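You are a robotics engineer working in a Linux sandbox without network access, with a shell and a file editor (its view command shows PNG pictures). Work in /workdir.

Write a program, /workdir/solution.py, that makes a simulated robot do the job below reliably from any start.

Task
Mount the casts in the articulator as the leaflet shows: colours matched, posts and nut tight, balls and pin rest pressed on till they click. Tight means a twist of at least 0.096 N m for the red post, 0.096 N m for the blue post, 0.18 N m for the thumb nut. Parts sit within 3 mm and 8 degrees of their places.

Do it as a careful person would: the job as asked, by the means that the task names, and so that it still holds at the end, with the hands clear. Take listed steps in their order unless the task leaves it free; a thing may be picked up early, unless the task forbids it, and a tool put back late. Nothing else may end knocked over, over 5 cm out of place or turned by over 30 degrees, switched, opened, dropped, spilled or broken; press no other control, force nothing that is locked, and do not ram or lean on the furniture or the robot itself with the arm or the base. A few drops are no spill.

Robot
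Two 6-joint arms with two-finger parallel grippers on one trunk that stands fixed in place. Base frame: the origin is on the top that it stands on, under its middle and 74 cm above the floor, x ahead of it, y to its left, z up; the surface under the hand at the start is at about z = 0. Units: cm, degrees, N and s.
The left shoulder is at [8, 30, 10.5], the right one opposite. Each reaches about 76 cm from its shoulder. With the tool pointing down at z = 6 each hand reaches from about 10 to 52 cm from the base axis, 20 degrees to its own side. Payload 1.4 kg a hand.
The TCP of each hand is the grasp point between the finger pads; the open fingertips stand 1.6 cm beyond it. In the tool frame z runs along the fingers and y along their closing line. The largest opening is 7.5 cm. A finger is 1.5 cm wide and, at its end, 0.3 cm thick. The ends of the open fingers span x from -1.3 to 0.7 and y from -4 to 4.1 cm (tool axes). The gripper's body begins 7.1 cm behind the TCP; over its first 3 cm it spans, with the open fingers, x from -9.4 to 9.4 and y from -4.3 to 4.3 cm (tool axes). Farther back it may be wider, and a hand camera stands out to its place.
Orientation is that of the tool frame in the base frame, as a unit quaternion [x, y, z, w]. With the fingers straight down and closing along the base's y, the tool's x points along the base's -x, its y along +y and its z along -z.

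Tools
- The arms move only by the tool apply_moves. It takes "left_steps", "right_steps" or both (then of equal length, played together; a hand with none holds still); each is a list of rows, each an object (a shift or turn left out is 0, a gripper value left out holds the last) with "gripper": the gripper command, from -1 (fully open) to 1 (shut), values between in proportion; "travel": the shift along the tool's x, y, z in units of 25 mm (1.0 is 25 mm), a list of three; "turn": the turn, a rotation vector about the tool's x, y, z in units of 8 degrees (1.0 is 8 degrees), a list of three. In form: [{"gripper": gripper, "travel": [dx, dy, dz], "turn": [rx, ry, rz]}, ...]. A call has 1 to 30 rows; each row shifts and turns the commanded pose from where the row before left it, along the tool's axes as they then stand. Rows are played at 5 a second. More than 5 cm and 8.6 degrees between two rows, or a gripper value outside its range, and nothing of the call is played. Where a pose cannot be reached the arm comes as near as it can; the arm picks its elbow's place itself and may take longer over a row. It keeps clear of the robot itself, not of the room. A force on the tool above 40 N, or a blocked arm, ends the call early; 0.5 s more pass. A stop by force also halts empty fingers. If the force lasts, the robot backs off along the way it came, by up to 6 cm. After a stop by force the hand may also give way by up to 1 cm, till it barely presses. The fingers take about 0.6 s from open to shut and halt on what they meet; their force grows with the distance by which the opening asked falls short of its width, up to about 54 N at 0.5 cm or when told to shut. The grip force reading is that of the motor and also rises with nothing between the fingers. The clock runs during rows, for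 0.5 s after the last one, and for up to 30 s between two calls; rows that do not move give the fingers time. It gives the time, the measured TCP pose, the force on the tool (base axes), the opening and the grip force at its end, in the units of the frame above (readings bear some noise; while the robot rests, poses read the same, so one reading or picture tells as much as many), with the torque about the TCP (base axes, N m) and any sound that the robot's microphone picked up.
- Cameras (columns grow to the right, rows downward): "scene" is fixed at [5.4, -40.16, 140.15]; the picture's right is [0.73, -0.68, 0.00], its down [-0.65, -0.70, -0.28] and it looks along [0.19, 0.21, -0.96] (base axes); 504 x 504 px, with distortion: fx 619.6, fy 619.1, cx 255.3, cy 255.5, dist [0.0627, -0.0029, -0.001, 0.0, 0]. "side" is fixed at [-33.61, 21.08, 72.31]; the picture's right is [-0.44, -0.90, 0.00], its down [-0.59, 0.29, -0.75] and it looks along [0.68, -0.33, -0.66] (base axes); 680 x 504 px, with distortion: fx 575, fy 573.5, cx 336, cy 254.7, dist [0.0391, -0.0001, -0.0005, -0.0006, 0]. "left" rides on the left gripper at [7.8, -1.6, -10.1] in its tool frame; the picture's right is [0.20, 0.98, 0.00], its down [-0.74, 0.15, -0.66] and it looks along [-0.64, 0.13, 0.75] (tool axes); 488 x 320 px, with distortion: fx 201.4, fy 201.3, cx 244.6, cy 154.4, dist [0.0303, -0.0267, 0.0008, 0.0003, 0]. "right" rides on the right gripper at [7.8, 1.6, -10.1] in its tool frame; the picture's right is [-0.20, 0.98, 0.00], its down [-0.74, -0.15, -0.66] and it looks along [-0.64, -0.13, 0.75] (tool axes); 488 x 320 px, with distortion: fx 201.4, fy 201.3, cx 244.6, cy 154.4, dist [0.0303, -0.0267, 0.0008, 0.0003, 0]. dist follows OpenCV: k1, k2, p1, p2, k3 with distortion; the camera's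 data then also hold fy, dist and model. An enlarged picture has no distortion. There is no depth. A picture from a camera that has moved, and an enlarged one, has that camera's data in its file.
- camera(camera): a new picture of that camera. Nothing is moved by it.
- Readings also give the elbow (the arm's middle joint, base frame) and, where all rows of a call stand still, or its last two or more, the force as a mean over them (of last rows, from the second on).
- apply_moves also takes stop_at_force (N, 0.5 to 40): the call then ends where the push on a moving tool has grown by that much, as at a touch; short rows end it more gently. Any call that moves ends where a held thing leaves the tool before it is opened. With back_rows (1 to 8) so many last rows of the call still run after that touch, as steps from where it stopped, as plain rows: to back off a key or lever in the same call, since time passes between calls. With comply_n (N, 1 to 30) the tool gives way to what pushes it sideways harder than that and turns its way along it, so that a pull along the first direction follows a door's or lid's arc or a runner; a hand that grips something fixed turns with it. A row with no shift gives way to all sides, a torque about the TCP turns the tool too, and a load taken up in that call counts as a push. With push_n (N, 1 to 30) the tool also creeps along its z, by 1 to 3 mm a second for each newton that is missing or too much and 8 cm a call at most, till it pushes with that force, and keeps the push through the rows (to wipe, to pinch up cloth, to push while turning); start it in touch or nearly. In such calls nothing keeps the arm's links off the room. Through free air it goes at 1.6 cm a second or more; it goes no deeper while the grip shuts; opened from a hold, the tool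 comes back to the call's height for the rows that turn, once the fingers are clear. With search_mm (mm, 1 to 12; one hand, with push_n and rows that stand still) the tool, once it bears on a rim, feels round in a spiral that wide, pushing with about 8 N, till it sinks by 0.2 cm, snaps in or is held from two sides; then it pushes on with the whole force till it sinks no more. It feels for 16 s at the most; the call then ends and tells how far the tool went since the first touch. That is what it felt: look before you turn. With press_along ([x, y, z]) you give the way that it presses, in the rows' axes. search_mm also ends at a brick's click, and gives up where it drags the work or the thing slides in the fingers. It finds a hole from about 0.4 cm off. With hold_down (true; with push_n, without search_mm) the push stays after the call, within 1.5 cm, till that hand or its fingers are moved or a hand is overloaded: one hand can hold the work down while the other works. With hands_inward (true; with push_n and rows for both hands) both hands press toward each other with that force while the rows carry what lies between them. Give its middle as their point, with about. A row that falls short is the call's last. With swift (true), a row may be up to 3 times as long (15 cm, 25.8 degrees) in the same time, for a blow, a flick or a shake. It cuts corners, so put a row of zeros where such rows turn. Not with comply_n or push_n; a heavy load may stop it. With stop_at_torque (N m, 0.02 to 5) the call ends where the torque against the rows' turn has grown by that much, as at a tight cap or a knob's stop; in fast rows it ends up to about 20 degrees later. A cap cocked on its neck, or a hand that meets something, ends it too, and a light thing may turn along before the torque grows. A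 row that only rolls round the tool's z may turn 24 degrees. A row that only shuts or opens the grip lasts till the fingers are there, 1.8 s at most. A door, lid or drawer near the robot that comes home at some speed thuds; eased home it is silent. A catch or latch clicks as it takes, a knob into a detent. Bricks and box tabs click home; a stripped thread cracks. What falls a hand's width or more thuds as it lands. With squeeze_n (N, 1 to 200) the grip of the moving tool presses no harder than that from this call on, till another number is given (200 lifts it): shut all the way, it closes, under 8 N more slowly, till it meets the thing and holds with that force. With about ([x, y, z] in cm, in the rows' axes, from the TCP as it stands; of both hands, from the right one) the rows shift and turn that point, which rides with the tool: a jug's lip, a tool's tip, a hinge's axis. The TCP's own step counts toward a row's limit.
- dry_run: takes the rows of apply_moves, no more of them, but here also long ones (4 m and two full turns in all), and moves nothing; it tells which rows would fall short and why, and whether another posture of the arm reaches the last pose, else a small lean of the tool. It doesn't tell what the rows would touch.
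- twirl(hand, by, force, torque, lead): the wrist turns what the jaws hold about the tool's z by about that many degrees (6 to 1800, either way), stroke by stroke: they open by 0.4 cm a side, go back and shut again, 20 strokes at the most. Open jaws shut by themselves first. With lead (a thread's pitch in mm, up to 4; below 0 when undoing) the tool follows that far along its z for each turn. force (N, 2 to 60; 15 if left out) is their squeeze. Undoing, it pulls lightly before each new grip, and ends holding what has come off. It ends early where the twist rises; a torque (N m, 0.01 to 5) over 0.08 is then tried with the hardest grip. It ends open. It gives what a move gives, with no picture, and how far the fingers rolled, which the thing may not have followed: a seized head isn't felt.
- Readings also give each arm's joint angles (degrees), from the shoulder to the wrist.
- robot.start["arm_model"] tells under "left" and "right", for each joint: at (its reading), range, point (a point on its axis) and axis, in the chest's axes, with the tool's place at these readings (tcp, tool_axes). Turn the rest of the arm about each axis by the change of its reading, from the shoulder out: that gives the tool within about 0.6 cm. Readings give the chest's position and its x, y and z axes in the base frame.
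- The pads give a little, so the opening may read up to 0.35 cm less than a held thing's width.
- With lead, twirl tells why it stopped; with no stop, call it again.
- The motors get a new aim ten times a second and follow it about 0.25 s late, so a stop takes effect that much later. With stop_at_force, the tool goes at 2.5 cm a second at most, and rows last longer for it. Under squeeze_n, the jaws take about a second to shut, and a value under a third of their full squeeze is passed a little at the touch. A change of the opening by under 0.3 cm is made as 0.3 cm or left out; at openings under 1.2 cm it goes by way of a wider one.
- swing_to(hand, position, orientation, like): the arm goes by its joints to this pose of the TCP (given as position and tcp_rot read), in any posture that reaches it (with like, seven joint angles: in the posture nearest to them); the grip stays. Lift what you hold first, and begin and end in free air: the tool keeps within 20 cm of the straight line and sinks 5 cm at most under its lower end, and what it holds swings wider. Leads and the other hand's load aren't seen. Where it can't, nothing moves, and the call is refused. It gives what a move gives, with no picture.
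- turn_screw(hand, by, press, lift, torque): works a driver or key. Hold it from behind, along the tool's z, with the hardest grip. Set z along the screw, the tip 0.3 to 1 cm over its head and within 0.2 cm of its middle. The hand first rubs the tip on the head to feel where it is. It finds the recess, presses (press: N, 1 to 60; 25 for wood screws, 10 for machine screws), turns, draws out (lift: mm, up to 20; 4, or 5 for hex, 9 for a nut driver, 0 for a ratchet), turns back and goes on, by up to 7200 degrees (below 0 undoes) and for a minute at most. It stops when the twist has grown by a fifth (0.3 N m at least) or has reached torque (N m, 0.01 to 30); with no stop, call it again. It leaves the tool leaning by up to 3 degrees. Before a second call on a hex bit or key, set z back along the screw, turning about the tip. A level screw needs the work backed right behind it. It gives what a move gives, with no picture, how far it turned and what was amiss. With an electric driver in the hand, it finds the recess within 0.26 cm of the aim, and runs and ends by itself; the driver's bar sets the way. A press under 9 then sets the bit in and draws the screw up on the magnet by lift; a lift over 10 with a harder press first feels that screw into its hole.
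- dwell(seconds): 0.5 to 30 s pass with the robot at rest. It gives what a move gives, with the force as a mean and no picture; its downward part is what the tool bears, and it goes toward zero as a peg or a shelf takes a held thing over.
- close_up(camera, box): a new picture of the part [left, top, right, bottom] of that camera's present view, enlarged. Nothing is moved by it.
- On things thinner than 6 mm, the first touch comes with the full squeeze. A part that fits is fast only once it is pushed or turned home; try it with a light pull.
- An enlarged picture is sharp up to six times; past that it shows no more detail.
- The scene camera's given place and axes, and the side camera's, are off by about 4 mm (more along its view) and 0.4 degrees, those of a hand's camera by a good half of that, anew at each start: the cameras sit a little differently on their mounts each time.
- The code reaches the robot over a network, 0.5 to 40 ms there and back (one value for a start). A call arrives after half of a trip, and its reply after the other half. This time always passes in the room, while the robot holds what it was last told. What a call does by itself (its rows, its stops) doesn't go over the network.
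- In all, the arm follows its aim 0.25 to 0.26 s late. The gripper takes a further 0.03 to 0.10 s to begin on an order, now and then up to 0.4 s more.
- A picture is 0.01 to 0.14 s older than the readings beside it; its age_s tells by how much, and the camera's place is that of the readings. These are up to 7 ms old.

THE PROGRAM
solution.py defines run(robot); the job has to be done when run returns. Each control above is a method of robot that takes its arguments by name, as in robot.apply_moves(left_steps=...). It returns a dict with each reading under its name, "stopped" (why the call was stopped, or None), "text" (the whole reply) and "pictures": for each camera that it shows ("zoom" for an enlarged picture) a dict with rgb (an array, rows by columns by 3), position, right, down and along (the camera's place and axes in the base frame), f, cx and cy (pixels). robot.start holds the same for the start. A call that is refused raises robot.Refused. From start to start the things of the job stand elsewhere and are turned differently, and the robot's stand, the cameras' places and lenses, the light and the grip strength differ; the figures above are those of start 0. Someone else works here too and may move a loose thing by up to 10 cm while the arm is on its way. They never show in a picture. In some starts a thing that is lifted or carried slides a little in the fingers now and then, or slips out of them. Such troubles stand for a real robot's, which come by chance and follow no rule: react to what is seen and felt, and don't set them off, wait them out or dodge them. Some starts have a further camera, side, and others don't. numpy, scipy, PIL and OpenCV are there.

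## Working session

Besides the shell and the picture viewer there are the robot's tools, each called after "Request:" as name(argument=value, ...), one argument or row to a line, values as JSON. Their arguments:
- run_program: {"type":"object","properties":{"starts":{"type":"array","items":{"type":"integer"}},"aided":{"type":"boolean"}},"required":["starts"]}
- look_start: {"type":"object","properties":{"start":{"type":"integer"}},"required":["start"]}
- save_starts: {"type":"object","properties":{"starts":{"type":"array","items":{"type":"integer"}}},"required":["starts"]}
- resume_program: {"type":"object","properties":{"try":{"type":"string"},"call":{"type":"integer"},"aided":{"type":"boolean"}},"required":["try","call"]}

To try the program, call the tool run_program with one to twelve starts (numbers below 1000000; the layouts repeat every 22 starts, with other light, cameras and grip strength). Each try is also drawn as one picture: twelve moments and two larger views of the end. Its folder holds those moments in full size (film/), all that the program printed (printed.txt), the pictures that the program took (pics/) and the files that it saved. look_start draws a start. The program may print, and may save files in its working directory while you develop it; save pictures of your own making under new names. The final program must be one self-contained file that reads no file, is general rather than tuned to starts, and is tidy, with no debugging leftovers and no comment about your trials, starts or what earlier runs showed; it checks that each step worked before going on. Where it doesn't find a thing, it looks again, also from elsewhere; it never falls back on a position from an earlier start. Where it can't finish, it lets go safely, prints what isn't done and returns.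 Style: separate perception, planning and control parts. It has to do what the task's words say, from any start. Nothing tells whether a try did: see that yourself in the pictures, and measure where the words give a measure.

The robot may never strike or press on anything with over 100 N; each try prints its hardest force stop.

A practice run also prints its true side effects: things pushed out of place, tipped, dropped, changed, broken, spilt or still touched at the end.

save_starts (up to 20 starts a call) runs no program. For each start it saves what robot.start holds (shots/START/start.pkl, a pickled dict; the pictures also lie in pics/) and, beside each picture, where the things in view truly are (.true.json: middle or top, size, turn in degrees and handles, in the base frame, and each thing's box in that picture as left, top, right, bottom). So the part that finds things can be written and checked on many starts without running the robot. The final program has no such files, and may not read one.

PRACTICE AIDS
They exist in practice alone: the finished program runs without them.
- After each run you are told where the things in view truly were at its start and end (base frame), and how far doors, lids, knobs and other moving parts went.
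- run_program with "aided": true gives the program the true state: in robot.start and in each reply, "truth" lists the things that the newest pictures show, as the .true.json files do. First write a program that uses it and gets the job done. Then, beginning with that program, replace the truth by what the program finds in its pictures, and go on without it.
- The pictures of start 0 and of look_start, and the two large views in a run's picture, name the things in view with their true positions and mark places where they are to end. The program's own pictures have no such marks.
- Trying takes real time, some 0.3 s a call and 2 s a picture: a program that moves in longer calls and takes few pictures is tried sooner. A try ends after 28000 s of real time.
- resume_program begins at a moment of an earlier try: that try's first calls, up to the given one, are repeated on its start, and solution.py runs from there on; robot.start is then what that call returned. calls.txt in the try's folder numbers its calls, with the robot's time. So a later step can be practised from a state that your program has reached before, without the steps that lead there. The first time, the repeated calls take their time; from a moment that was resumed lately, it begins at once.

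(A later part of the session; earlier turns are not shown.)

Request:
run_program(
  starts=[239,240,241,242,243,244,245,246,247,249,250,251],
  aided=false,
)

```text
start 239: the program ran to its end; ended at 1147 s after 892 calls; force stops 0; side effects: none; picture: runs/051_start239/film.png
truly, at the start (base frame, cm): articulator base middle [16.0, 7.1, 1.4], turned -73.0 degrees; cross beam middle [33.3, 28.5, 0.5], turned -96.0 degrees; green mounting plate middle [31.8, -2.6, 0.8], turned 44.0 degrees; lower cast middle [39.3, 10.4, 1.9], turned -138.0 degrees; wax bite middle [48.8, -25.4, 0.5], turned -59.0 degrees; upper cast middle [36.3, -12.2, 2.2], turned 102.0 degrees; orange mounting plate middle [36.8, -35.4, 1.5], turned 160.0 degrees; upper arm middle [43.5, 25.6, 0.8], turned 0.0 degrees; incisal pin middle [23.5, 27.3, 7.0], turned -88.0 degrees; red post middle [23.3, 37.6, 5.2], turned -88.0 degrees; red hinge ball middle [17.5, -13.9, 0.9], turned -21.0 degrees; blue post middle [23.4, 32.4, 5.2], turned -88.0 degrees; blue hinge ball middle [45.9, 39.0, 0.9], turned 55.0 degrees; pin rest middle [44.9, 46.6, 0.6], turned 62.0 degrees; thumb nut middle [45.1, -3.9, 0.8], turned 40.0 degrees; parts board middle [23.4, 32.4, 2.1], turned -88.0 degrees
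truly, at the end (base frame, cm): articulator base middle [16.0, 7.1, 1.4], turned -73.0 degrees; cross beam middle [22.2, 9.0, 8.8], turned 107.0 degrees; green mounting plate middle [16.6, 7.3, 2.3], turned -74.0 degrees; lower cast middle [16.6, 7.3, 4.4], turned -76.0 degrees; wax bite middle [17.0, 7.4, 6.3], turned -75.0 degrees; upper cast middle [16.5, 7.2, 8.6], turned -74.0 degrees; orange mounting plate middle [16.5, 7.2, 11.7], turned -74.0 degrees; upper arm middle [16.2, 7.2, 11.6], turned -74.0 degrees; incisal pin middle [10.1, 5.4, 8.5], turned -133.0 degrees; red post middle [20.5, 14.3, 5.9], turned -149.0 degrees; red hinge ball middle [20.5, 14.3, 10.6], turned -118.0 degrees; blue post middle [23.8, 3.8, 5.9], turned 151.0 degrees; blue hinge ball middle [23.8, 3.8, 10.6], turned -60.0 degrees; pin rest middle [10.1, 5.3, 2.1], turned 46.0 degrees; thumb nut middle [16.5, 7.2, 12.8], turned 39.0 degrees; parts board middle [23.4, 32.4, 2.1], turned -88.0 degrees

start 240: the program ran to its end; ended at 1263 s after 997 calls; force stops 0; side effects: none; picture: runs/051_start240/film.png
truly, at the start (base frame, cm): articulator base middle [33.5, 9.1, 1.4], turned -59.0 degrees; cross beam middle [47.9, 24.5, 0.5], turned -130.0 degrees; green mounting plate middle [15.7, 17.2, 0.8], turned 171.0 degrees; lower cast middle [8.1, 8.4, 1.9], turned -179.0 degrees; wax bite middle [2.1, -17.2, 0.5], turned 90.0 degrees; upper cast middle [24.6, -4.3, 2.2], turned -124.0 degrees; orange mounting plate middle [9.0, -6.7, 1.5], turned -162.0 degrees; upper arm middle [57.8, 18.7, 0.8], turned -40.0 degrees; incisal pin middle [38.5, 32.9, 7.0], turned -156.0 degrees; red post middle [47.9, 37.0, 5.2], turned -156.0 degrees; red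 hinge ball middle [26.2, -18.2, 0.9], turned 106.0 degrees; blue post middle [43.1, 34.9, 5.2], turned -156.0 degrees; blue hinge ball middle [48.3, 5.6, 0.9], turned 55.0 degrees; pin rest middle [22.9, 21.3, 0.6], turned 169.0 degrees; thumb nut middle [21.5, -26.8, 0.8], turned 61.0 degrees; parts board middle [43.1, 34.9, 2.1], turned -156.0 degrees
truly, at the end (base frame, cm): articulator base middle [33.6, 9.1, 1.4], turned -59.0 degrees; cross beam middle [39.1, 12.4, 8.8], turned 121.0 degrees; green mounting plate middle [34.1, 9.5, 2.3], turned -60.0 degrees; lower cast middle [34.1, 9.5, 4.4], turned -61.0 degrees; wax bite middle [34.4, 9.7, 6.3], turned -61.0 degrees; upper cast middle [34.0, 9.6, 8.6], turned -60.0 degrees; orange mounting plate middle [34.0, 9.6, 11.7], turned -60.0 degrees; upper arm middle [33.7, 9.4, 11.6], turned -60.0 degrees; incisal pin middle [28.2, 6.1, 8.5], turned 161.0 degrees; red post middle [36.2, 17.2, 5.9], turned 9.0 degrees; red hinge ball middle [36.2, 17.2, 10.6], turned -118.0 degrees; blue post middle [41.9, 7.7, 5.9], turned -172.0 degrees; blue hinge ball middle [41.9, 7.7, 10.6], turned -74.0 degrees; pin rest middle [28.3, 5.9, 2.1], turned 138.0 degrees; thumb nut middle [34.0, 9.6, 12.8], turned 0.0 degrees; putty base tub middle [21.9, -44.5, 3.8], turned -125.0 degrees

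start 241: the program ran to its end; ended at 1147 s after 871 calls; force stops 0; side effects: none; picture: runs/051_start241/film.png
truly, at the start (base frame, cm): articulator base middle [36.8, 7.0, 1.4], turned 20.0 degrees; cross beam middle [45.4, 25.9, 0.5], turned -151.0 degrees; green mounting plate middle [21.7, 25.9, 0.8], turned -91.0 degrees; lower cast middle [15.9, 9.3, 1.9], turned 108.0 degrees; wax bite middle [17.3, -30.3, 0.5], turned -56.0 degrees; upper cast middle [19.0, -5.4, 2.2], turned -141.0 degrees; orange mounting plate middle [28.8, -11.1, 1.5], turned 113.0 degrees; upper arm middle [65.8, 22.2, 0.8], turned 44.0 degrees; incisal pin middle [34.7, 33.8, 7.0], turned -154.0 degrees; red post middle [43.9, 38.2, 5.2], turned -154.0 degrees; red hinge ball middle [12.6, -18.4, 0.9], turned -66.0 degrees; blue post middle [39.3, 35.9, 5.2], turned -154.0 degrees; blue hinge ball middle [61.8, 36.4, 0.9], turned -153.0 degrees; pin rest middle [67.9, 39.7, 0.6], turned 153.0 degrees; thumb nut middle [14.4, -12.8, 0.8], turned -3.0 degrees; putty base tub middle [21.9, -44.5, 3.8], turned -125.0 degrees
truly, at the end (base frame, cm): articulator base middle [36.8, 7.0, 1.4], turned 20.0 degrees; cross beam middle [34.5, 13.1, 8.8], turned -160.0 degrees; green mounting plate middle [36.5, 7.6, 2.3], turned 18.0 degrees; lower cast middle [36.5, 7.6, 4.4], turned 17.0 degrees; wax bite middle [36.4, 8.1, 6.3], turned 18.0 degrees; upper cast middle [36.5, 7.7, 8.6], turned 18.0 degrees; orange mounting plate middle [36.5, 7.7, 11.7], turned 18.0 degrees; upper arm middle [36.6, 7.2, 11.6], turned 19.0 degrees; incisal pin middle [38.7, 1.2, 8.5], turned 178.0 degrees; red post middle [29.4, 11.2, 5.9], turned -49.0 degrees; red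 hinge ball middle [29.4, 11.2, 10.6], turned -150.0 degrees; blue post middle [39.7, 14.9, 5.9], turned -19.0 degrees; blue hinge ball middle [39.7, 14.9, 10.6], turned 87.0 degrees; pin rest middle [38.8, 1.2, 2.1], turned 139.0 degrees; thumb nut middle [36.5, 7.7, 12.8], turned -18.0 degrees; putty base tub middle [21.9, -44.5, 3.8], turned -125.0 degrees

start 242: the program ran to its end; ended at 1186 s after 936 calls; force stops 0; side effects: none; picture: runs/051_start242/film.png
truly, at the start (base frame, cm): articulator base middle [28.4, -14.0, 1.4], turned 133.0 degrees; cross beam middle [20.0, 4.5, 0.5], turned -37.0 degrees; green mounting plate middle [32.3, -31.3, 0.8], turned 88.0 degrees; lower cast middle [43.5, -34.8, 1.9], turned -36.0 degrees; wax bite middle [54.3, -37.9, 0.5], turned 23.0 degrees; upper cast middle [40.5, -20.6, 2.2], turned -38.0 degrees; orange mounting plate middle [50.8, -27.2, 1.5], turned -53.0 degrees; upper arm middle [25.6, 13.9, 0.8], turned 46.0 degrees; incisal pin middle [14.9, -0.8, 7.0], turned -42.0 degrees; red post middle [7.3, 6.1, 5.2], turned -42.0 degrees; red hinge ball middle [36.5, -2.9, 0.9], turned -45.0 degrees; blue post middle [11.2, 2.6, 5.2], turned -42.0 degrees; blue hinge ball middle [12.9, 23.7, 0.9], turned 106.0 degrees; pin rest middle [-3.0, -16.5, 0.6], turned -21.0 degrees; thumb nut middle [65.7, -39.3, 0.8], turned 62.0 degrees; wax box middle [26.2, 43.1, 2.0], turned -50.0 degrees
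truly, at the end (base frame, cm): articulator base middle [28.4, -14.0, 1.4], turned 133.0 degrees; cross beam middle [23.7, -18.4, 8.8], turned -47.0 degrees; green mounting plate middle [27.9, -14.5, 2.3], turned 131.0 degrees; lower cast middle [28.0, -14.5, 4.4], turned 130.0 degrees; wax bite middle [27.7, -14.8, 6.3], turned 129.0 degrees; upper cast middle [28.0, -14.6, 8.6], turned 130.0 degrees; orange mounting plate middle [28.0, -14.6, 11.7], turned 131.0 degrees; upper arm middle [28.3, -14.3, 11.6], turned 132.0 degrees; incisal pin middle [33.0, -10.0, 8.5], turned -71.0 degrees; red post middle [27.4, -22.4, 5.9], turned 33.0 degrees; red hinge ball middle [27.4, -22.4, 10.6], turned -106.0 degrees; blue post middle [19.9, -14.4, 5.9], turned -74.0 degrees; blue hinge ball middle [19.9, -14.4, 10.6], turned 135.0 degrees; pin rest middle [32.9, -9.9, 2.1], turned -5.0 degrees; thumb nut middle [28.0, -14.6, 12.8], turned 127.0 degrees; wax box middle [26.2, 43.1, 2.0], turned -50.0 degrees

start 243: the program ran to its end; ended at 1152 s after 906 calls; force stops 0; side effects: none; picture: runs/051_start243/film.png
truly, at the start (base frame, cm): articulator base middle [32.7, -0.8, 1.4], turned 96.0 degrees; cross beam middle [28.2, 21.1, 0.5], turned -78.0 degrees; green mounting plate middle [17.2, -18.0, 0.8], turned -128.0 degrees; lower cast middle [38.6, -48.4, 1.9], turned 138.0 degrees; wax bite middle [50.6, -42.9, 0.5], turned 151.0 degrees; upper cast middle [44.1, -28.0, 2.2], turned -92.0 degrees; orange mounting plate middle [33.4, -38.1, 1.5], turned -140.0 degrees; upper arm middle [46.5, 21.9, 0.8], turned -41.0 degrees; incisal pin middle [15.8, 11.7, 7.0], turned -108.0 degrees; red post middle [19.1, 21.5, 5.2],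 turned -108.0 degrees; red hinge ball middle [36.5, -22.6, 0.9], turned -3.0 degrees; blue post middle [17.4, 16.5, 5.2], turned -108.0 degrees; blue hinge ball middle [22.1, 42.6, 0.9], turned 128.0 degrees; pin rest middle [45.5, 7.5, 0.6], turned -103.0 degrees; thumb nut middle [41.1, -20.3, 0.8], turned -77.0 degrees; leaflet middle [58.4, -11.0, 13.3], turned -90.0 degrees
truly, at the end (base frame, cm): articulator base middle [32.7, -0.9, 1.4], turned 96.0 degrees; cross beam middle [26.3, -1.5, 8.8], turned -84.0 degrees; green mounting plate middle [32.0, -0.9, 2.3], turned 95.0 degrees; lower cast middle [32.0, -1.0, 4.4], turned 95.0 degrees; wax bite middle [31.5, -1.0, 6.3], turned 97.0 degrees; upper cast middle [31.9, -0.9, 8.6], turned 97.0 degrees; orange mounting plate middle [32.0, -0.9, 11.7], turned 97.0 degrees; upper arm middle [32.4, -0.9, 11.6], turned 95.0 degrees; incisal pin middle [38.9, -0.4, 8.5], turned -122.0 degrees; red post middle [26.8, -7.0, 5.9], turned 116.0 degrees; red hinge ball middle [26.8, -7.0, 10.6], turned -74.0 degrees; blue post middle [25.7, 4.0, 5.9], turned 177.0 degrees; blue hinge ball middle [25.7, 4.0, 10.6], turned 61.0 degrees; pin rest middle [38.8, -0.3, 2.1], turned -118.0 degrees; thumb nut middle [32.0, -0.9, 12.8], turned -117.0 degrees; parts board middle [17.5, 16.6, 2.1], turned -108.0 degrees

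start 244: the program ran to its end; ended at 1213 s after 950 calls; force stops 0; side effects: none; picture: runs/051_start244/film.png
truly, at the start (base frame, cm): articulator base middle [35.0, 8.5, 1.4], turned -137.0 degrees; cross beam middle [48.2, 23.5, 0.5], turned -159.0 degrees; green mounting plate middle [8.8, -10.3, 0.8], turned -39.0 degrees; lower cast middle [19.6, 23.9, 1.9], turned -174.0 degrees; wax bite middle [16.9, -23.8, 0.5], turned -154.0 degrees; upper cast middle [19.1, -6.2, 2.2], turned -123.0 degrees; orange mounting plate middle [12.9, 11.9, 1.5], turned -63.0 degrees; upper arm middle [32.4, 41.3, 0.8], turned -134.0 degrees; incisal pin middle [39.7, 26.1, 7.0], turned -135.0 degrees; red post middle [46.9, 33.3, 5.2], turned -135.0 degrees; red hinge ball middle [29.9, -6.0, 0.9], turned 78.0 degrees; blue post middle [43.3, 29.6, 5.2], turned -135.0 degrees; blue hinge ball middle [58.7, 23.5, 0.9], turned 24.0 degrees; pin rest middle [61.8, 33.0, 0.6], turned 127.0 degrees; thumb nut middle [13.1, -16.2, 0.8], turned 68.0 degrees; parts board middle [43.3, 29.6, 2.1], turned -135.0 degrees
truly, at the end (base frame, cm): articulator base middle [35.0, 8.4, 1.4], turned -136.0 degrees; cross beam middle [39.5, 3.8, 8.8], turned 44.0 degrees; green mounting plate middle [35.5, 8.0, 2.3], turned -138.0 degrees; lower cast middle [35.5, 8.0, 4.4], turned -139.0 degrees; wax bite middle [35.8, 7.6, 6.3], turned -136.0 degrees; upper cast middle [35.4, 7.9, 8.6], turned -135.0 degrees; orange mounting plate middle [35.4, 8.0, 11.7], turned -134.0 degrees; upper arm middle [35.2, 8.3, 11.6], turned -137.0 degrees; incisal pin middle [30.9, 12.9, 8.5], turned -164.0 degrees; red post middle [43.5, 7.6, 5.9], turned -165.0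 degrees; red hinge ball middle [43.5, 7.6, 10.6], turned 76.0 degrees; blue post middle [35.5, 0.0, 5.9], turned -44.0 degrees; blue hinge ball middle [35.5, 0.0, 10.6], turned 164.0 degrees; pin rest middle [30.7, 12.9, 2.1], turned 37.0 degrees; thumb nut middle [35.4, 8.0, 12.8], turned 117.0 degrees; putty base tub middle [21.9, -44.5, 3.8], turned -125.0 degrees

start 245: the program ran to its end; ended at 1239 s after 1035 calls; force stops 1, the hardest at 45 N; side effects: none; picture: runs/051_start245/film.png
truly, at the start (base frame, cm): articulator base middle [38.9, 11.2, 1.4], turned -14.0 degrees; cross beam middle [55.3, 30.4, 0.5], turned -143.0 degrees; green mounting plate middle [17.9, 24.9, 0.8], turned -98.0 degrees; lower cast middle [14.7, 6.2, 1.9], turned -94.0 degrees; wax bite middle [20.6, -28.4, 0.5], turned 93.0 degrees; upper cast middle [32.7, 31.6, 2.2], turned -152.0 degrees; orange mounting plate middle [15.9, -11.3, 1.5], turned -68.0 degrees; upper arm middle [61.2, 19.3, 0.8], turned -37.0 degrees; incisal pin middle [45.0, 32.1, 7.0], turned -118.0 degrees; red post middle [49.9, 41.1, 5.2], turned -118.0 degrees; red hinge ball middle [22.4, -15.7, 0.9], turned 162.0 degrees; blue post middle [47.5, 36.5, 5.2], turned -118.0 degrees; blue hinge ball middle [67.1, 37.0, 0.9], turned -137.0 degrees; pin rest middle [68.9, 44.3, 0.6], turned 141.0 degrees; thumb nut middle [21.4, -4.5, 0.8], turned -120.0 degrees; putty base tub middle [25.5, -41.0, 3.8], turned -125.0 degrees
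truly, at the end (base frame, cm): articulator base middle [38.9, 11.2, 1.4], turned -13.0 degrees; cross beam middle [40.4, 17.5, 8.8], turned 167.0 degrees; green mounting plate middle [39.1, 11.9, 2.3], turned -15.0 degrees; lower cast middle [39.0, 11.9, 4.4], turned -16.0 degrees; wax bite middle [39.1, 12.3, 6.3], turned -15.0 degrees; upper cast middle [39.0, 11.9, 8.6], turned -15.0 degrees; orange mounting plate middle [39.0, 11.9, 11.7], turned -15.0 degrees; upper arm middle [38.9, 11.5, 11.6], turned -14.0 degrees; incisal pin middle [37.3, 5.2, 8.5], turned -177.0 degrees; red post middle [35.0, 18.8, 5.9], turned -148.0 degrees; red hinge ball middle [35.0, 18.8, 10.6], turned -150.0 degrees; blue post middle [45.7, 16.2, 5.9], turned -148.0 degrees; blue hinge ball middle [45.7, 16.2, 10.6], turned 166.0 degrees; pin rest middle [37.5, 5.2, 2.1], turned 156.0 degrees; thumb nut middle [39.0, 11.9, 12.8], turned -167.0 degrees; putty base tub middle [25.5, -41.0, 3.8], turned -125.0 degrees

start 246: the program ran to its end; ended at 1219 s after 983 calls; force stops 0; side effects: none; picture: runs/051_start246/film.png
truly, at the start (base frame, cm): articulator base middle [26.9, 25.1, 1.4], turned 176.0 degrees; cross beam middle [52.4, 31.1, 0.5], turned -120.0 degrees; green mounting plate middle [18.0, 10.0, 0.8], turned 153.0 degrees; lower cast middle [5.8, 11.2, 1.9], turned -161.0 degrees; wax bite middle [3.0, -10.0, 0.5], turned -120.0 degrees; upper cast middle [17.1, -4.3, 2.2], turned 130.0 degrees; orange mounting plate middle [34.4, 8.4, 1.5], turned 125.0 degrees; upper arm middle [61.5, 22.7, 0.8], turned 135.0 degrees; incisal pin middle [42.7, 38.3, 7.0], turned -146.0 degrees; red post middle [51.2, 44.0, 5.2], turned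 -146.0 degrees; red hinge ball middle [27.7, -1.9, 0.9], turned -95.0 degrees; blue post middle [46.9, 41.1, 5.2], turned -146.0 degrees; blue hinge ball middle [66.2, 48.3, 0.9], turned 67.0 degrees; pin rest middle [43.4, 49.9, 0.6], turned -141.0 degrees; thumb nut middle [24.0, -10.5, 0.8], turned 17.0 degrees; putty base tub middle [21.9, -37.5, 3.8], turned -125.0 degrees
truly, at the end (base frame, cm): articulator base middle [26.8, 25.1, 1.4], turned 176.0 degrees; cross beam middle [26.4, 18.6, 8.8], turned 176.0 degrees; green mounting plate middle [26.8, 24.4, 2.3], turned 174.0 degrees; lower cast middle [26.8, 24.4, 4.4], turned 173.0 degrees; wax bite middle [26.7, 23.9, 6.3], turned 175.0 degrees; upper cast middle [26.8, 24.4, 8.6], turned 177.0 degrees; orange mounting plate middle [26.8, 24.4, 11.7], turned 178.0 degrees; upper arm middle [26.8, 24.8, 11.6], turned 175.0 degrees; incisal pin middle [27.4, 31.2, 8.5], turned -160.0 degrees; red post middle [31.8, 18.2, 5.9], turned 76.0 degrees; red hinge ball middle [31.8, 18.2, 10.6], turned -135.0 degrees; blue post middle [20.9, 19.0, 5.9], turned 48.0 degrees; blue hinge ball middle [20.9, 19.0, 10.6], turned -61.0 degrees; pin rest middle [27.3, 31.2, 2.1], turned 103.0 degrees; thumb nut middle [26.8, 24.4, 12.8], turned -137.0 degrees; putty base tub middle [21.9, -37.5, 3.8], turned -125.0 degrees

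start 247: the program ran to its end; ended at 1203 s after 955 calls; force stops 0; side effects: none; picture: runs/051_start247/film.png
truly, at the start (base frame, cm): articulator base middle [24.0, 13.1, 1.4], turned -169.0 degrees; cross beam middle [46.6, 25.9, 0.5], turned -120.0 degrees; green mounting plate middle [11.3, 0.9, 0.8], turned -116.0 degrees; lower cast middle [8.1, -8.5, 1.9], turned -129.0 degrees; wax bite middle [22.2, -31.8, 0.5], turned -152.0 degrees; upper cast middle [17.9, -14.5, 2.2], turned -108.0 degrees; orange mounting plate middle [27.6, -7.9, 1.5], turned -69.0 degrees; upper arm middle [67.0, 22.7, 0.8], turned -166.0 degrees; incisal pin middle [34.2, 24.5, 7.0], turned -124.0 degrees; red post middle [40.0, 33.0, 5.2], turned -124.0 degrees; red hinge ball middle [0.6, -15.1, 0.9], turned -180.0 degrees; blue post middle [37.1, 28.6, 5.2], turned -124.0 degrees; blue hinge ball middle [28.0, 30.5, 0.9], turned -111.0 degrees; pin rest middle [36.5, 43.1, 0.6], turned 10.0 degrees; thumb nut middle [41.2, 4.2, 0.8], turned 50.0 degrees; parts board middle [37.1, 28.6, 2.1], turned -124.0 degrees
truly, at the end (base frame, cm): articulator base middle [23.9, 13.1, 1.4], turned -170.0 degrees; cross beam middle [25.1, 6.7, 8.8], turned -170.0 degrees; green mounting plate middle [24.1, 12.4, 2.3], turned -169.0 degrees; lower cast middle [24.1, 12.4, 4.4], turned -169.0 degrees; wax bite middle [24.2, 11.9, 6.3], turned -170.0 degrees; upper cast middle [24.1, 12.4, 8.6], turned -172.0 degrees; orange mounting plate middle [24.1, 12.4, 11.7], turned -173.0 degrees; upper arm middle [24.0, 12.8, 11.6], turned -170.0 degrees; incisal pin middle [22.9, 19.1, 8.5], turned 176.0 degrees; red post middle [30.5, 7.7, 5.9], turned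 -169.0 degrees; red hinge ball middle [30.5, 7.7, 10.6], turned -146.0 degrees; blue post middle [19.7, 5.7, 5.9], turned -169.0 degrees; blue hinge ball middle [19.7, 5.7, 10.6], turned 163.0 degrees; pin rest middle [22.8, 19.1, 2.1], turned -50.0 degrees; thumb nut middle [24.1, 12.4, 12.8], turned -65.0 degrees; putty base tub middle [18.4, -48.1, 3.8], turned -125.0 degrees

start 249: the program ran to its end; ended at 1126 s after 859 calls; force stops 0; side effects: none; picture: runs/051_start249/film.png
truly, at the start (base frame, cm): articulator base middle [31.0, -11.0, 1.4], turned 39.0 degrees; cross beam middle [18.4, 6.2, 0.5], turned -32.0 degrees; green mounting plate middle [25.5, -32.3, 0.8], turned 122.0 degrees; lower cast middle [47.1, -35.7, 1.9], turned -58.0 degrees; wax bite middle [64.7, -36.6, 0.5], turned -109.0 degrees; upper cast middle [46.9, -14.7, 2.2], turned -121.0 degrees; orange mounting plate middle [40.7, -22.2, 1.5], turned -95.0 degrees; upper arm middle [26.8, 13.5, 0.8], turned 45.0 degrees; incisal pin middle [13.9, 0.7, 7.0], turned -44.0 degrees; red post middle [6.6, 7.8, 5.2], turned -44.0 degrees; red hinge ball middle [53.4, -18.4, 0.9], turned -156.0 degrees; blue post middle [10.3, 4.2, 5.2], turned -44.0 degrees; blue hinge ball middle [35.0, 4.5, 0.9], turned -11.0 degrees; pin rest middle [19.7, 26.6, 0.6], turned 57.0 degrees; thumb nut middle [60.4, -21.8, 0.8], turned 27.0 degrees; wax box middle [26.2, 43.1, 2.0], turned -50.0 degrees
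truly, at the end (base frame, cm): articulator base middle [30.9, -11.0, 1.4], turned 40.0 degrees; cross beam middle [26.7, -6.1, 8.8], turned -140.0 degrees; green mounting plate middle [30.5, -10.5, 2.3], turned 38.0 degrees; lower cast middle [30.5, -10.5, 4.4], turned 37.0 degrees; wax bite middle [30.2, -10.3, 6.3], turned 37.0 degrees; upper cast middle [30.4, -10.6, 8.6], turned 38.0 degrees; orange mounting plate middle [30.4, -10.6, 11.7], turned 40.0 degrees; upper arm middle [30.6, -10.9, 11.6], turned 39.0 degrees; incisal pin middle [34.6, -15.8, 8.5], turned -118.0 degrees; red post middle [22.5, -9.6, 5.9], turned -43.0 degrees; red hinge ball middle [22.5, -9.6, 10.6], turned -163.0 degrees; blue post middle [31.0, -2.6, 5.9], turned 31.0 degrees; blue hinge ball middle [31.0, -2.6, 10.6], turned 60.0 degrees; pin rest middle [34.8, -15.8, 2.1], turned 117.0 degrees; thumb nut middle [30.4, -10.6, 12.8], turned -22.0 degrees; wax box middle [26.2, 43.1, 2.0], turned -50.0 degrees

start 250: the program ran to its end; ended at 1203 s after 891 calls; force stops 0; side effects: none; picture: runs/051_start250/film.png
truly, at the start (base frame, cm): articulator base middle [34.6, 8.6, 1.4], turned 111.0 degrees; cross beam middle [47.2, 25.7, 0.5], turned -136.0 degrees; green mounting plate middle [24.9, 32.0, 0.8], turned 95.0 degrees; lower cast middle [12.5, 14.1, 1.9], turned 1.0 degrees; wax bite middle [9.9, -14.6, 0.5], turned 59.0 degrees; upper cast middle [18.5, -3.7, 2.2], turned -142.0 degrees; orange mounting plate middle [21.9, -12.0, 1.5], turned -29.0 degrees; upper arm middle [57.9, 19.1, 0.8], turned -44.0 degrees; incisal pin middle [41.3, 29.5, 7.0], turned -132.0 degrees; red post middle [48.3, 37.0, 5.2], turned -132.0 degrees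; red hinge ball middle [11.8, 1.2, 0.9], turned -7.0 degrees; blue post middle [44.7, 33.2, 5.2], turned -132.0 degrees; blue hinge ball middle [42.1, 48.5, 0.9], turned -123.0 degrees; pin rest middle [66.9, 34.3, 0.6], turned -71.0 degrees; thumb nut middle [26.8, -29.3, 0.8], turned 141.0 degrees; parts board middle [44.7, 33.2, 2.1], turned -132.0 degrees
truly, at the end (base frame, cm): articulator base middle [34.6, 8.6, 1.4], turned 111.0 degrees; cross beam middle [28.6, 6.3, 8.8], turned 111.0 degrees; green mounting plate middle [34.0, 8.4, 2.3], turned 110.0 degrees; lower cast middle [34.0, 8.4, 4.4], turned 108.0 degrees; wax bite middle [33.7, 8.2, 6.3], turned 108.0 degrees; upper cast middle [34.1, 8.4, 8.6], turned 111.0 degrees; orange mounting plate middle [34.1, 8.4, 11.7], turned 111.0 degrees; upper arm middle [34.4, 8.4, 11.6], turned 110.0 degrees; incisal pin middle [40.4, 10.7, 8.5], turned -146.0 degrees; red post middle [30.6, 1.2, 5.9], turned 167.0 degrees; red hinge ball middle [30.6, 1.2, 10.6], turned -74.0 degrees; blue post middle [26.6, 11.4, 5.9], turned 48.0 degrees; blue hinge ball middle [26.6, 11.4, 10.6], turned 90.0 degrees; pin rest middle [40.3, 10.9, 2.1], turned -101.0 degrees; thumb nut middle [34.1, 8.4, 12.8], turned -127.0 degrees; putty base tub middle [21.9, -44.5, 3.8], turned -125.0 degrees

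start 251: the program ran to its end; ended at 1184 s after 910 calls; force stops 0; side effects: none; picture: runs/051_start251/film.png
truly, at the start (base frame, cm): articulator base middle [22.7, 26.1, 1.4], turned 140.0 degrees; cross beam middle [43.6, 30.9, 0.5], turned -104.0 degrees; green mounting plate middle [4.7, -13.6, 0.8], turned -74.0 degrees; lower cast middle [23.7, -1.1, 1.9], turned 56.0 degrees; wax bite middle [9.0, 11.8, 0.5], turned -75.0 degrees; upper cast middle [15.4, 2.8, 2.2], turned 48.0 degrees; orange mounting plate middle [29.1, 11.4, 1.5], turned -81.0 degrees; upper arm middle [64.7, 28.7, 0.8], turned 65.0 degrees; incisal pin middle [35.9, 38.2, 7.0], turned -133.0 degrees; red post middle [42.9, 45.6, 5.2], turned -133.0 degrees; red hinge ball middle [14.1, -19.4, 0.9], turned 156.0 degrees; blue post middle [39.4, 41.8, 5.2], turned -133.0 degrees; blue hinge ball middle [37.1, 13.6, 0.9], turned 167.0 degrees; pin rest middle [51.8, 49.7, 0.6], turned 82.0 degrees; thumb nut middle [21.2, 8.7, 0.8], turned -172.0 degrees; putty base tub middle [21.9, -37.5, 3.8], turned -125.0 degrees
truly, at the end (base frame, cm): articulator base middle [24.0, 24.9, 1.4], turned 154.0 degrees; cross beam middle [21.2, 19.1, 8.8], turned 154.0 degrees; green mounting plate middle [23.7, 24.3, 2.3], turned 152.0 degrees; lower cast middle [23.7, 24.3, 4.4], turned 151.0 degrees; wax bite middle [23.5, 23.9, 6.3], turned 152.0 degrees; upper cast middle [23.7, 24.2, 8.6], turned 154.0 degrees; orange mounting plate middle [23.7, 24.2, 11.7], turned 155.0 degrees; upper arm middle [23.9, 24.6, 11.6], turned 153.0 degrees; incisal pin middle [26.9, 30.3, 8.5], turned -148.0 degrees; red post middle [26.1, 16.6, 5.9], turned -59.0 degrees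; red hinge ball middle [26.1, 16.6, 10.6], turned -45.0 degrees; blue post middle [16.2, 21.5, 5.9], turned -134.0 degrees; blue hinge ball middle [16.2, 21.5, 10.6], turned -74.0 degrees; pin rest middle [26.7, 30.4, 2.1], turned 154.0 degrees; thumb nut middle [23.7, 24.2, 12.8], turned -103.0 degrees; putty base tub middle [21.9, -37.5, 3.8], turned -125.0 degrees
```

```bash
cd /workdir && cp solution.py solution_051.py && ls runs/051_start245 | head -20; wc -c runs/051_*/printed.txt; head -c 1500 runs/051_start245/calls.txt; grep -il "thud\|crack\|stopped" runs/051_*/calls.txt; ls runs/051_start245/film | head -20; ls runs/051_start245/pics | tail -4
```

```text
calls.txt
film
film.png
pics
printed.txt
solution.py
0 runs/051_start239/printed.txt
0 runs/051_start240/printed.txt
0 runs/051_start241/printed.txt
0 runs/051_start242/printed.txt
0 runs/051_start243/printed.txt
0 runs/051_start244/printed.txt
0 runs/051_start245/printed.txt
0 runs/051_start246/printed.txt
0 runs/051_start247/printed.txt
0 runs/051_start249/printed.txt
0 runs/051_start250/printed.txt
0 runs/051_start251/printed.txt
0 total
1 0.1 s close_up
2 4.8 s close_up
3 7.0 s close_up
4 9.6 s close_up
5 11.9 s close_up
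6 13.9 s close_up
7 14.8 s close_up
8 16.0 s close_up
9 17.3 s close_up
10 21.8 s close_up
11 25.7 s close_up
12 26.1 s close_up
13 26.9 s close_up
14 27.2 s close_up
15 28.3 s close_up
16 29.7 s close_up
17 31.7 s close_up
18 33.7 s close_up
19 37.9 s swing_to
20 40.5 s apply_moves
21 41.2 s swing_to
22 44.1 s apply_moves
23 44.1 s close_up
24 44.3 s close_up
25 49.1 s apply_moves
26 49.1 s close_up
27 49.1 s close_up
28 52.6 s apply_moves
29 52.6 s close_up
30 52.6 s close_up
31 57.1 s apply_moves
32 57.1 s close_up
33 57.1 s close_up
34 61.9 s apply_moves
35 64.4 s apply_moves
36 64.4 s close_up
37 64.5 s close_up
38 67.3 s apply_moves
39 67.3 s close_up
40 67.3 s close_up
41 71.6 s apply_moves
42 71.6 s close_up
43 71.6 s close_up
44 75.5 s apply_moves
45 75.5 s close_up
46 78.1 s apply_moves
47 78.1 s close_up
48 78.4 s close_up
49 78.7 s close_up
50 80.1 s apply_moves
51 80.1 s close_up
52 81.2 s apply_moves
53 81.2 s close_up
54 82.7 s apply_moves
55 83.8 s apply_moves
56 83.8 s close_up
57 85.0 s apply_moves
58 87.5 s apply_moves
59 87.5 s close_up
60 88.7 s apply_moves
61 88.7 s close_up
62 89.9 s apply_moves
63 90.6 s apply_moves
64 91.3 s apply_moves
65 91.3 s close_up
66 91.5 s close_up
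67 92.4 s apply_moves
68 93.1 s apply_moves
69 93.8 s apply_moves
70 93.8 s close_up
71 95.1 s apply_moves
72 95.1 s close_up
73 96.4 s apply_moves
74 96.5 s close_up
75 97.5 s apply_moves
76 99.200_0s.png
01_40s.png
02_84s.png
03_139s.png
04_210s.png
05_297s.png
06_416s.png
07_576s.png
08_750s.png
09_930s.png
10_1090s.png
11_1239s.png
993_zoom.json
993_zoom.png
999_zoom.json
999_zoom.png
```

View /workdir/runs/051_start245/film.png

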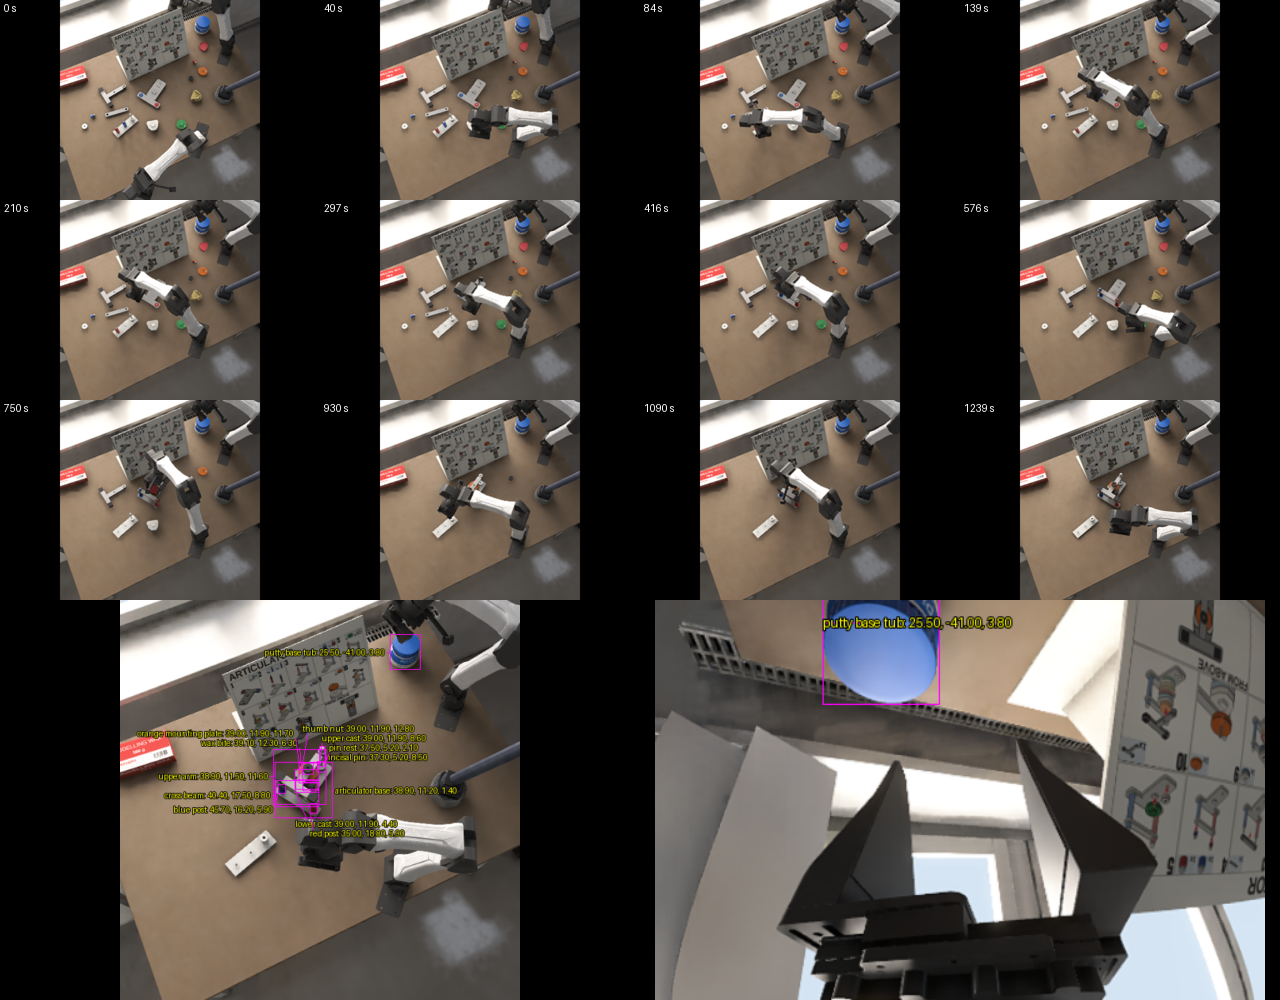

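```bash
mkdir -p /workdir/ends && cd /workdir && cat > ends/051.txt <<'EOF'
239 16.0 7.1 -73|22.2 9.0 8.8 107|16.6 7.3 2.3 -74|16.6 7.3 4.4 -76|17.0 7.4 6.3 -75|16.5 7.2 8.6 -74|16.5 7.2 11.7 -74|16.2 7.2 11.6 -74|10.1 5.4 8.5|20.5 14.3 5.9|20.5 14.3 10.6|23.8 3.8 5.9|23.8 3.8 10.6|10.1 5.3 2.1|16.5 7.2 12.8
240 33.6 9.1 -59|39.1 12.4 8.8 121|34.1 9.5 2.3 -60|34.1 9.5 4.4 -61|34.4 9.7 6.3 -61|34.0 9.6 8.6 -60|34.0 9.6 11.7 -60|33.7 9.4 11.6 -60|28.2 6.1 8.5|36.2 17.2 5.9|36.2 17.2 10.6|41.9 7.7 5.9|41.9 7.7 10.6|28.3 5.9 2.1|34.0 9.6 12.8
241 36.8 7.0 20|34.5 13.1 8.8 -160|36.5 7.6 2.3 18|36.5 7.6 4.4 17|36.4 8.1 6.3 18|36.5 7.7 8.6 18|36.5 7.7 11.7 18|36.6 7.2 11.6 19|38.7 1.2 8.5|29.4 11.2 5.9|29.4 11.2 10.6|39.7 14.9 5.9|39.7 14.9 10.6|38.8 1.2 2.1|36.5 7.7 12.8
242 28.4 -14.0 133|23.7 -18.4 8.8 -47|27.9 -14.5 2.3 131|28.0 -14.5 4.4 130|27.7 -14.8 6.3 129|28.0 -14.6 8.6 130|28.0 -14.6 11.7 131|28.3 -14.3 11.6 132|33.0 -10.0 8.5|27.4 -22.4 5.9|27.4 -22.4 10.6|19.9 -14.4 5.9|19.9 -14.4 10.6|32.9 -9.9 2.1|28.0 -14.6 12.8
243 32.7 -0.9 96|26.3 -1.5 8.8 -84|32.0 -0.9 2.3 95|32.0 -1.0 4.4 95|31.5 -1.0 6.3 97|31.9 -0.9 8.6 97|32.0 -0.9 11.7 97|32.4 -0.9 11.6 95|38.9 -0.4 8.5|26.8 -7.0 5.9|26.8 -7.0 10.6|25.7 4.0 5.9|25.7 4.0 10.6|38.8 -0.3 2.1|32.0 -0.9 12.8
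244 35.0 8.4 -136|39.5 3.8 8.8 44|35.5 8.0 2.3 -138|35.5 8.0 4.4 -139|35.8 7.6 6.3 -136|35.4 7.9 8.6 -135|35.4 8.0 11.7 -134|35.2 8.3 11.6 -137|30.9 12.9 8.5|43.5 7.6 5.9|43.5 7.6 10.6|35.5 0.0 5.9|35.5 0.0 10.6|30.7 12.9 2.1|35.4 8.0 12.8
245 38.9 11.2 -13|40.4 17.5 8.8 167|39.1 11.9 2.3 -15|39.0 11.9 4.4 -16|39.1 12.3 6.3 -15|39.0 11.9 8.6 -15|39.0 11.9 11.7 -15|38.9 11.5 11.6 -14|37.3 5.2 8.5|35.0 18.8 5.9|35.0 18.8 10.6|45.7 16.2 5.9|45.7 16.2 10.6|37.5 5.2 2.1|39.0 11.9 12.8
246 26.8 25.1 176|26.4 18.6 8.8 176|26.8 24.4 2.3 174|26.8 24.4 4.4 173|26.7 23.9 6.3 175|26.8 24.4 8.6 177|26.8 24.4 11.7 178|26.8 24.8 11.6 175|27.4 31.2 8.5|31.8 18.2 5.9|31.8 18.2 10.6|20.9 19.0 5.9|20.9 19.0 10.6|27.3 31.2 2.1|26.8 24.4 12.8
247 23.9 13.1 -170|25.1 6.7 8.8 -170|24.1 12.4 2.3 -169|24.1 12.4 4.4 -169|24.2 11.9 6.3 -170|24.1 12.4 8.6 -172|24.1 12.4 11.7 -173|24.0 12.8 11.6 -170|22.9 19.1 8.5|30.5 7.7 5.9|30.5 7.7 10.6|19.7 5.7 5.9|19.7 5.7 10.6|22.8 19.1 2.1|24.1 12.4 12.8
249 30.9 -11.0 40|26.7 -6.1 8.8 -140|30.5 -10.5 2.3 38|30.5 -10.5 4.4 37|30.2 -10.3 6.3 37|30.4 -10.6 8.6 38|30.4 -10.6 11.7 40|30.6 -10.9 11.6 39|34.6 -15.8 8.5|22.5 -9.6 5.9|22.5 -9.6 10.6|31.0 -2.6 5.9|31.0 -2.6 10.6|34.8 -15.8 2.1|30.4 -10.6 12.8
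250 34.6 8.6 111|28.6 6.3 8.8 111|34.0 8.4 2.3 110|34.0 8.4 4.4 108|33.7 8.2 6.3 108|34.1 8.4 8.6 111|34.1 8.4 11.7 111|34.4 8.4 11.6 110|40.4 10.7 8.5|30.6 1.2 5.9|30.6 1.2 10.6|26.6 11.4 5.9|26.6 11.4 10.6|40.3 10.9 2.1|34.1 8.4 12.8
251 24.0 24.9 154|21.2 19.1 8.8 154|23.7 24.3 2.3 152|23.7 24.3 4.4 151|23.5 23.9 6.3 152|23.7 24.2 8.6 154|23.7 24.2 11.7 155|23.9 24.6 11.6 153|26.9 30.3 8.5|26.1 16.6 5.9|26.1 16.6 10.6|16.2 21.5 5.9|16.2 21.5 10.6|26.7 30.4 2.1|23.7 24.2 12.8
EOF
cat > dev/ends.py <<'EOF'
"""ends.py FILE: offsets of the true end poses from the seats, in the base's frame (base: x y yaw | parts: x y z [yaw])"""
import sys,glob,numpy as np
G={'__name__':'builtins'}; exec(open('/workdir/solution_051.py').read(),G)
S,SEATS=G['SHAPES'],G['SEATS']
names=['beam','green plate','lower cast','wax bite','upper cast','orange plate','upper arm','incisal pin','red post','red ball','blue post','blue ball','pin rest','thumb nut']
Zs=dict(zip(names,[8.8,2.3,4.4,6.3,8.6,11.7,11.6,8.5,5.9,10.6,5.9,10.6,2.1,12.8]))
for line in open(sys.argv[1]):
    f=[np.array(p.split(),float) for p in line.split('|')]; s,x,y,yaw=f[0]
    a=np.radians(yaw); R=np.array([[np.cos(a),-np.sin(a)],[np.sin(a),np.cos(a)]]); o=np.array([x,y])-R@S['base'].centre[:2]
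    out=[]
    for n,p in zip(names,f[1:]):
        d=R.T@(p[:2]-o)-SEATS[n][:2,3]-S[n].centre[:2]; m=180 if n=='beam' else 360
        out.append((np.hypot(np.hypot(*d),p[2]-Zs[n]),abs((p[3]-yaw+m/2)%m-m/2) if len(p)>3 else 0,n))
    w=max(out); t=max(out,key=lambda r:r[1])
    print(int(s),'worst offset %.1f mm (%s), worst turn %.0f deg (%s)'%(10*w[0],w[2],t[1],t[2]),'OK' if w[0]<.3 and t[1]<8 else 'CHECK')
EOF
python3 dev/ends.py ends/051.txt; awk '{print $4}' runs/051_start245/calls.txt | sort | uniq -c; for r in runs/051_*; do echo $r $(grep -c dwell $r/calls.txt) $(grep dwell $r/calls.txt | awk '{printf "%s@%ss ",$1,$2}'); done
```

```text
239 worst offset 1.5 mm (orange plate), worst turn 3 deg (lower cast) OK
240 worst offset 2.3 mm (orange plate), worst turn 2 deg (lower cast) OK
241 worst offset 2.0 mm (incisal pin), worst turn 3 deg (lower cast) OK
242 worst offset 2.2 mm (incisal pin), worst turn 4 deg (wax bite) OK
243 worst offset 2.0 mm (wax bite), worst turn 1 deg (green plate) OK
244 worst offset 1.9 mm (incisal pin), worst turn 3 deg (lower cast) OK
245 worst offset 2.2 mm (incisal pin), worst turn 3 deg (lower cast) OK
246 worst offset 2.0 mm (wax bite), worst turn 3 deg (lower cast) OK
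247 worst offset 2.4 mm (wax bite), worst turn 3 deg (orange plate) OK
249 worst offset 2.7 mm (incisal pin), worst turn 3 deg (lower cast) OK
250 worst offset 1.2 mm (incisal pin), worst turn 3 deg (lower cast) OK
251 worst offset 2.4 mm (incisal pin), worst turn 3 deg (lower cast) OK
    580 apply_moves
    427 close_up
      4 dwell
     24 swing_to
runs/051_start239 0
runs/051_start240 2 284@442.8s 329@484.3s
runs/051_start241 1 333@489.1s
runs/051_start242 5 268@427.2s 287@444.6s 503@644.0s 519@665.1s 654@793.0s
runs/051_start243 0
runs/051_start244 0
runs/051_start245 4 300@433.9s 325@459.4s 549@670.8s 663@783.1s
runs/051_start246 4 29@48.5s 38@57.9s 594@733.1s 597@738.8s
runs/051_start247 1 602@740.6s
runs/051_start249 1 262@437.9s
runs/051_start250 0
runs/051_start251 0
```

```bash
cd /workdir
for c in 300 325 549 663; do awk -v c=$c '$1>=c-7 && $1<=c+3{printf "%s:%s:%s ",$1,$2,substr($4,1,5)} END{print ""}' runs/051_start245/calls.txt; done; cat dev/cp.py; ls runs/051_start245/pics | wc -l; cat dev/spy.py | head -60
```

```text
293:428.1:close 294:428.1:close 295:429.6:apply 296:430.3:apply 297:431.0:apply 298:431.0:close 299:432.9:apply 300:433.9:dwell 301:434.8:apply 302:434.8:close 303:438.8:apply 
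318:451.4:close 319:451.9:close 320:452.1:close 321:455.0:apply 322:455.0:close 323:455.5:close 324:458.4:apply 325:459.4:dwell 326:460.3:apply 327:461.4:apply 328:461.4:close 
542:659.0:close 543:665.9:apply 544:665.9:close 545:668.7:apply 546:668.7:close 547:669.2:close 548:669.6:close 549:670.8:dwell 550:671.5:apply 551:672.6:apply 552:672.6:close 
656:776.4:apply 657:777.1:apply 658:777.1:close 659:778.5:apply 660:779.4:apply 661:779.4:close 662:782.1:apply 663:783.1:dwell 664:784.0:apply 665:785.1:apply 666:785.1:close 
"""cp.py run call,call,... [cols] : the pictures taken at these calls -> pics/m1.png"""
import sys,glob,cv2
sys.path.insert(0,'/workdir/dev')
from rect import tile,out
def files(run):
    fs=sorted(glob.glob(f'/workdir/runs/{run}/pics/*_zoom.png'),key=lambda f:int(f.split('/')[-1].split('_')[0]))
    return {int(f.split('/')[-1].split('_')[0]):f for f in fs}
def by_call(run):
    k=0; m={}
    for l in open(f'/workdir/runs/{run}/calls.txt'):
        p=l.split()
        if p[3] in('close_up','camera'): m[int(p[0])]=k; k+=1
    fs=list(files(run).values())
    return {c:fs[k] for c,k in m.items() if k<len(fs)}
if __name__=='__main__':
    m=by_call(sys.argv[1]); cols=int(sys.argv[3]) if len(sys.argv)>3 else 3; ims=[]
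    for a in sys.argv[2].split(','):
      lo,hi=map(int,(a.split('-')*2)[:2])
      for c in range(lo,hi+1):
        if c in m:
            im=cv2.imread(m[c]); w=1560//cols; im=cv2.resize(im,(w,int(im.shape[0]*w/im.shape[1])),interpolation=cv2.INTER_AREA); cv2.putText(im,str(c),(4,16),0,.55,(255,0,255),2); ims.append(im)
    out(tile(ims[:20],cols))
862
# ---- dev harness
import pickle, time, os, json, sys, types
np.set_printoptions(precision=2,suppress=True,linewidth=200)
LONG={'base':'articulator base','beam':'cross beam','green plate':'green mounting plate','orange plate':'orange mounting plate','red ball':'red hinge ball','blue ball':'blue hinge ball','board':'parts board','putty tub':'putty base tub'}
SHORT={v:k for k,v in LONG.items()}
U6=np.r_[1,1,1,DEG,DEG,DEG]
class Spy:
    n=0; t=0; truth={}; pics=0
    def __init__(s,robot): s.__dict__['r']=robot; s.__dict__['start']=robot.start; s.__dict__['Refused']=robot.Refused; Spy.note(robot.start)
    def proxy(s,start): s.__dict__['start']=start; return s
    @staticmethod
    def note(r):
        Spy.t=r.get('time_s',Spy.t)
        for t in r.get('truth') or []: Spy.truth[SHORT.get(t['name'],t['name'])]=t
    def __getattr__(s,name):
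        def f(**k):
            Spy.n+=1; r=getattr(s.r,name)(**k); Spy.note(r)
            extra={a:b for a,b in r.items() if not(a.startswith(('left_','right_','chest')) or a in('text','pictures','time_s','truth') or 'joints allow' in a or b is None)}
            if extra and name not in('camera','close_up'): log('    >',name,extra)
            return r
        return f
def log(*a):
    with open('log.txt','a') as f: print(f'[{Spy.n} {Spy.t:.0f}s]',*a,file=f)
def truth_pose(n,t=None):
    t=t or Spy.truth[n]; R=rot(t['yaw']*DEG*Z)
    if t['tilt']>45: R=R@rot(90*DEG*Y)
    return pose(np.array(t['centre'])-R@SHAPES[n].centre,R)
def overlay(pic,items,others=(),up=2):
    im=cv2.resize(pic.rgb[:,:,::-1].astype(np.uint8),None,fx=up,fy=up,interpolation=cv2.INTER_CUBIC)
    for k,(s,T) in enumerate(items):
        o=visible_outline(pic,s,T,items[:k]+items[k+1:]+list(others))
        for p,r in zip(o.pixels,o.rim): cv2.circle(im,tuple(np.round(((p+.5)*up-.5)*16).astype(int)),9,(0,255,0) if r else (0,255,255),-1,cv2.LINE_AA,4)
    return im
_study=Eyes.study
def study(self,picture,camera,names):
    _reg(); os.makedirs('looks',exist_ok=True); b=self.belief; fr=camera+' camera'
    state=pickle.dumps((b,self.openings,self.viewpoints)); before={n:b.relative(n,fr)[0] for n in b.frames if n in SHAPES}
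    t=time.process_time(); fits=_study(self,picture,camera,names); t=time.process_time()-t
    log(f'    look {camera[0]}',' | '.join(f"{n} m{f.match:.2f} l{f.length:.0f} d{norm(point(f.pose,SHAPES[n].centre)-point(before[n],SHAPES[n].centre)):.2f}" for n,f in fits.items() if n in names or n=='base'))
    back=inverse(b.pose(fr))
    cv2.imwrite(f'looks/{Spy.n:04d}.png',picture.rgb[:,:,::-1].astype(np.uint8))
    pickle.dump(dict(state=state,camera=camera,names=names,fits=fits,focal=picture.focal,centre=picture.centre,read=picture.read_pose,truth=dict(Spy.truth),hands=self.arms_in(camera),after={n:back@b.pose(n) for n in before}),open(f'looks/{Spy.n:04d}.pkl','wb'))
    return fits
Eyes.study=study
def _reg():
    m=types.ModuleType('sol'); m.__dict__.update(globals()); sys.modules['sol']=m
    for v in list(globals().values()):
        if isinstance(v,type) and v.__module__ in(__name__,'sol'): v.__module__='sol'
class Pk(pickle.Pickler):
    def persistent_id(s,o): return 'robot' if isinstance(o,Spy) else None
def checkpoint(job,tag):
    _reg()
    for l in job.bench.eyes.lenses.values(): l._gradients={}
    Pk(open(f'cp_{tag}.pkl','wb')).dump((job,Spy.n,Spy.truth)); log('CHECKPOINT',tag,'call',Spy.n)
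def restore(robot,path):
    _reg()
    u=type('U',(pickle.Unpickler,),{'persistent_load':lambda s,p:robot})(open(path,'rb'))
    job,Spy.n,Spy.truth=u.load()
    job.bench.finder.__dict__.setdefault('haunts',{(n,'board'):(T,spread((0.1,0.1,0.05),(0.7,0.7,0))) for n,T in IN_BOARD.items()}); return job
def seed_from_truth(job,start):
```

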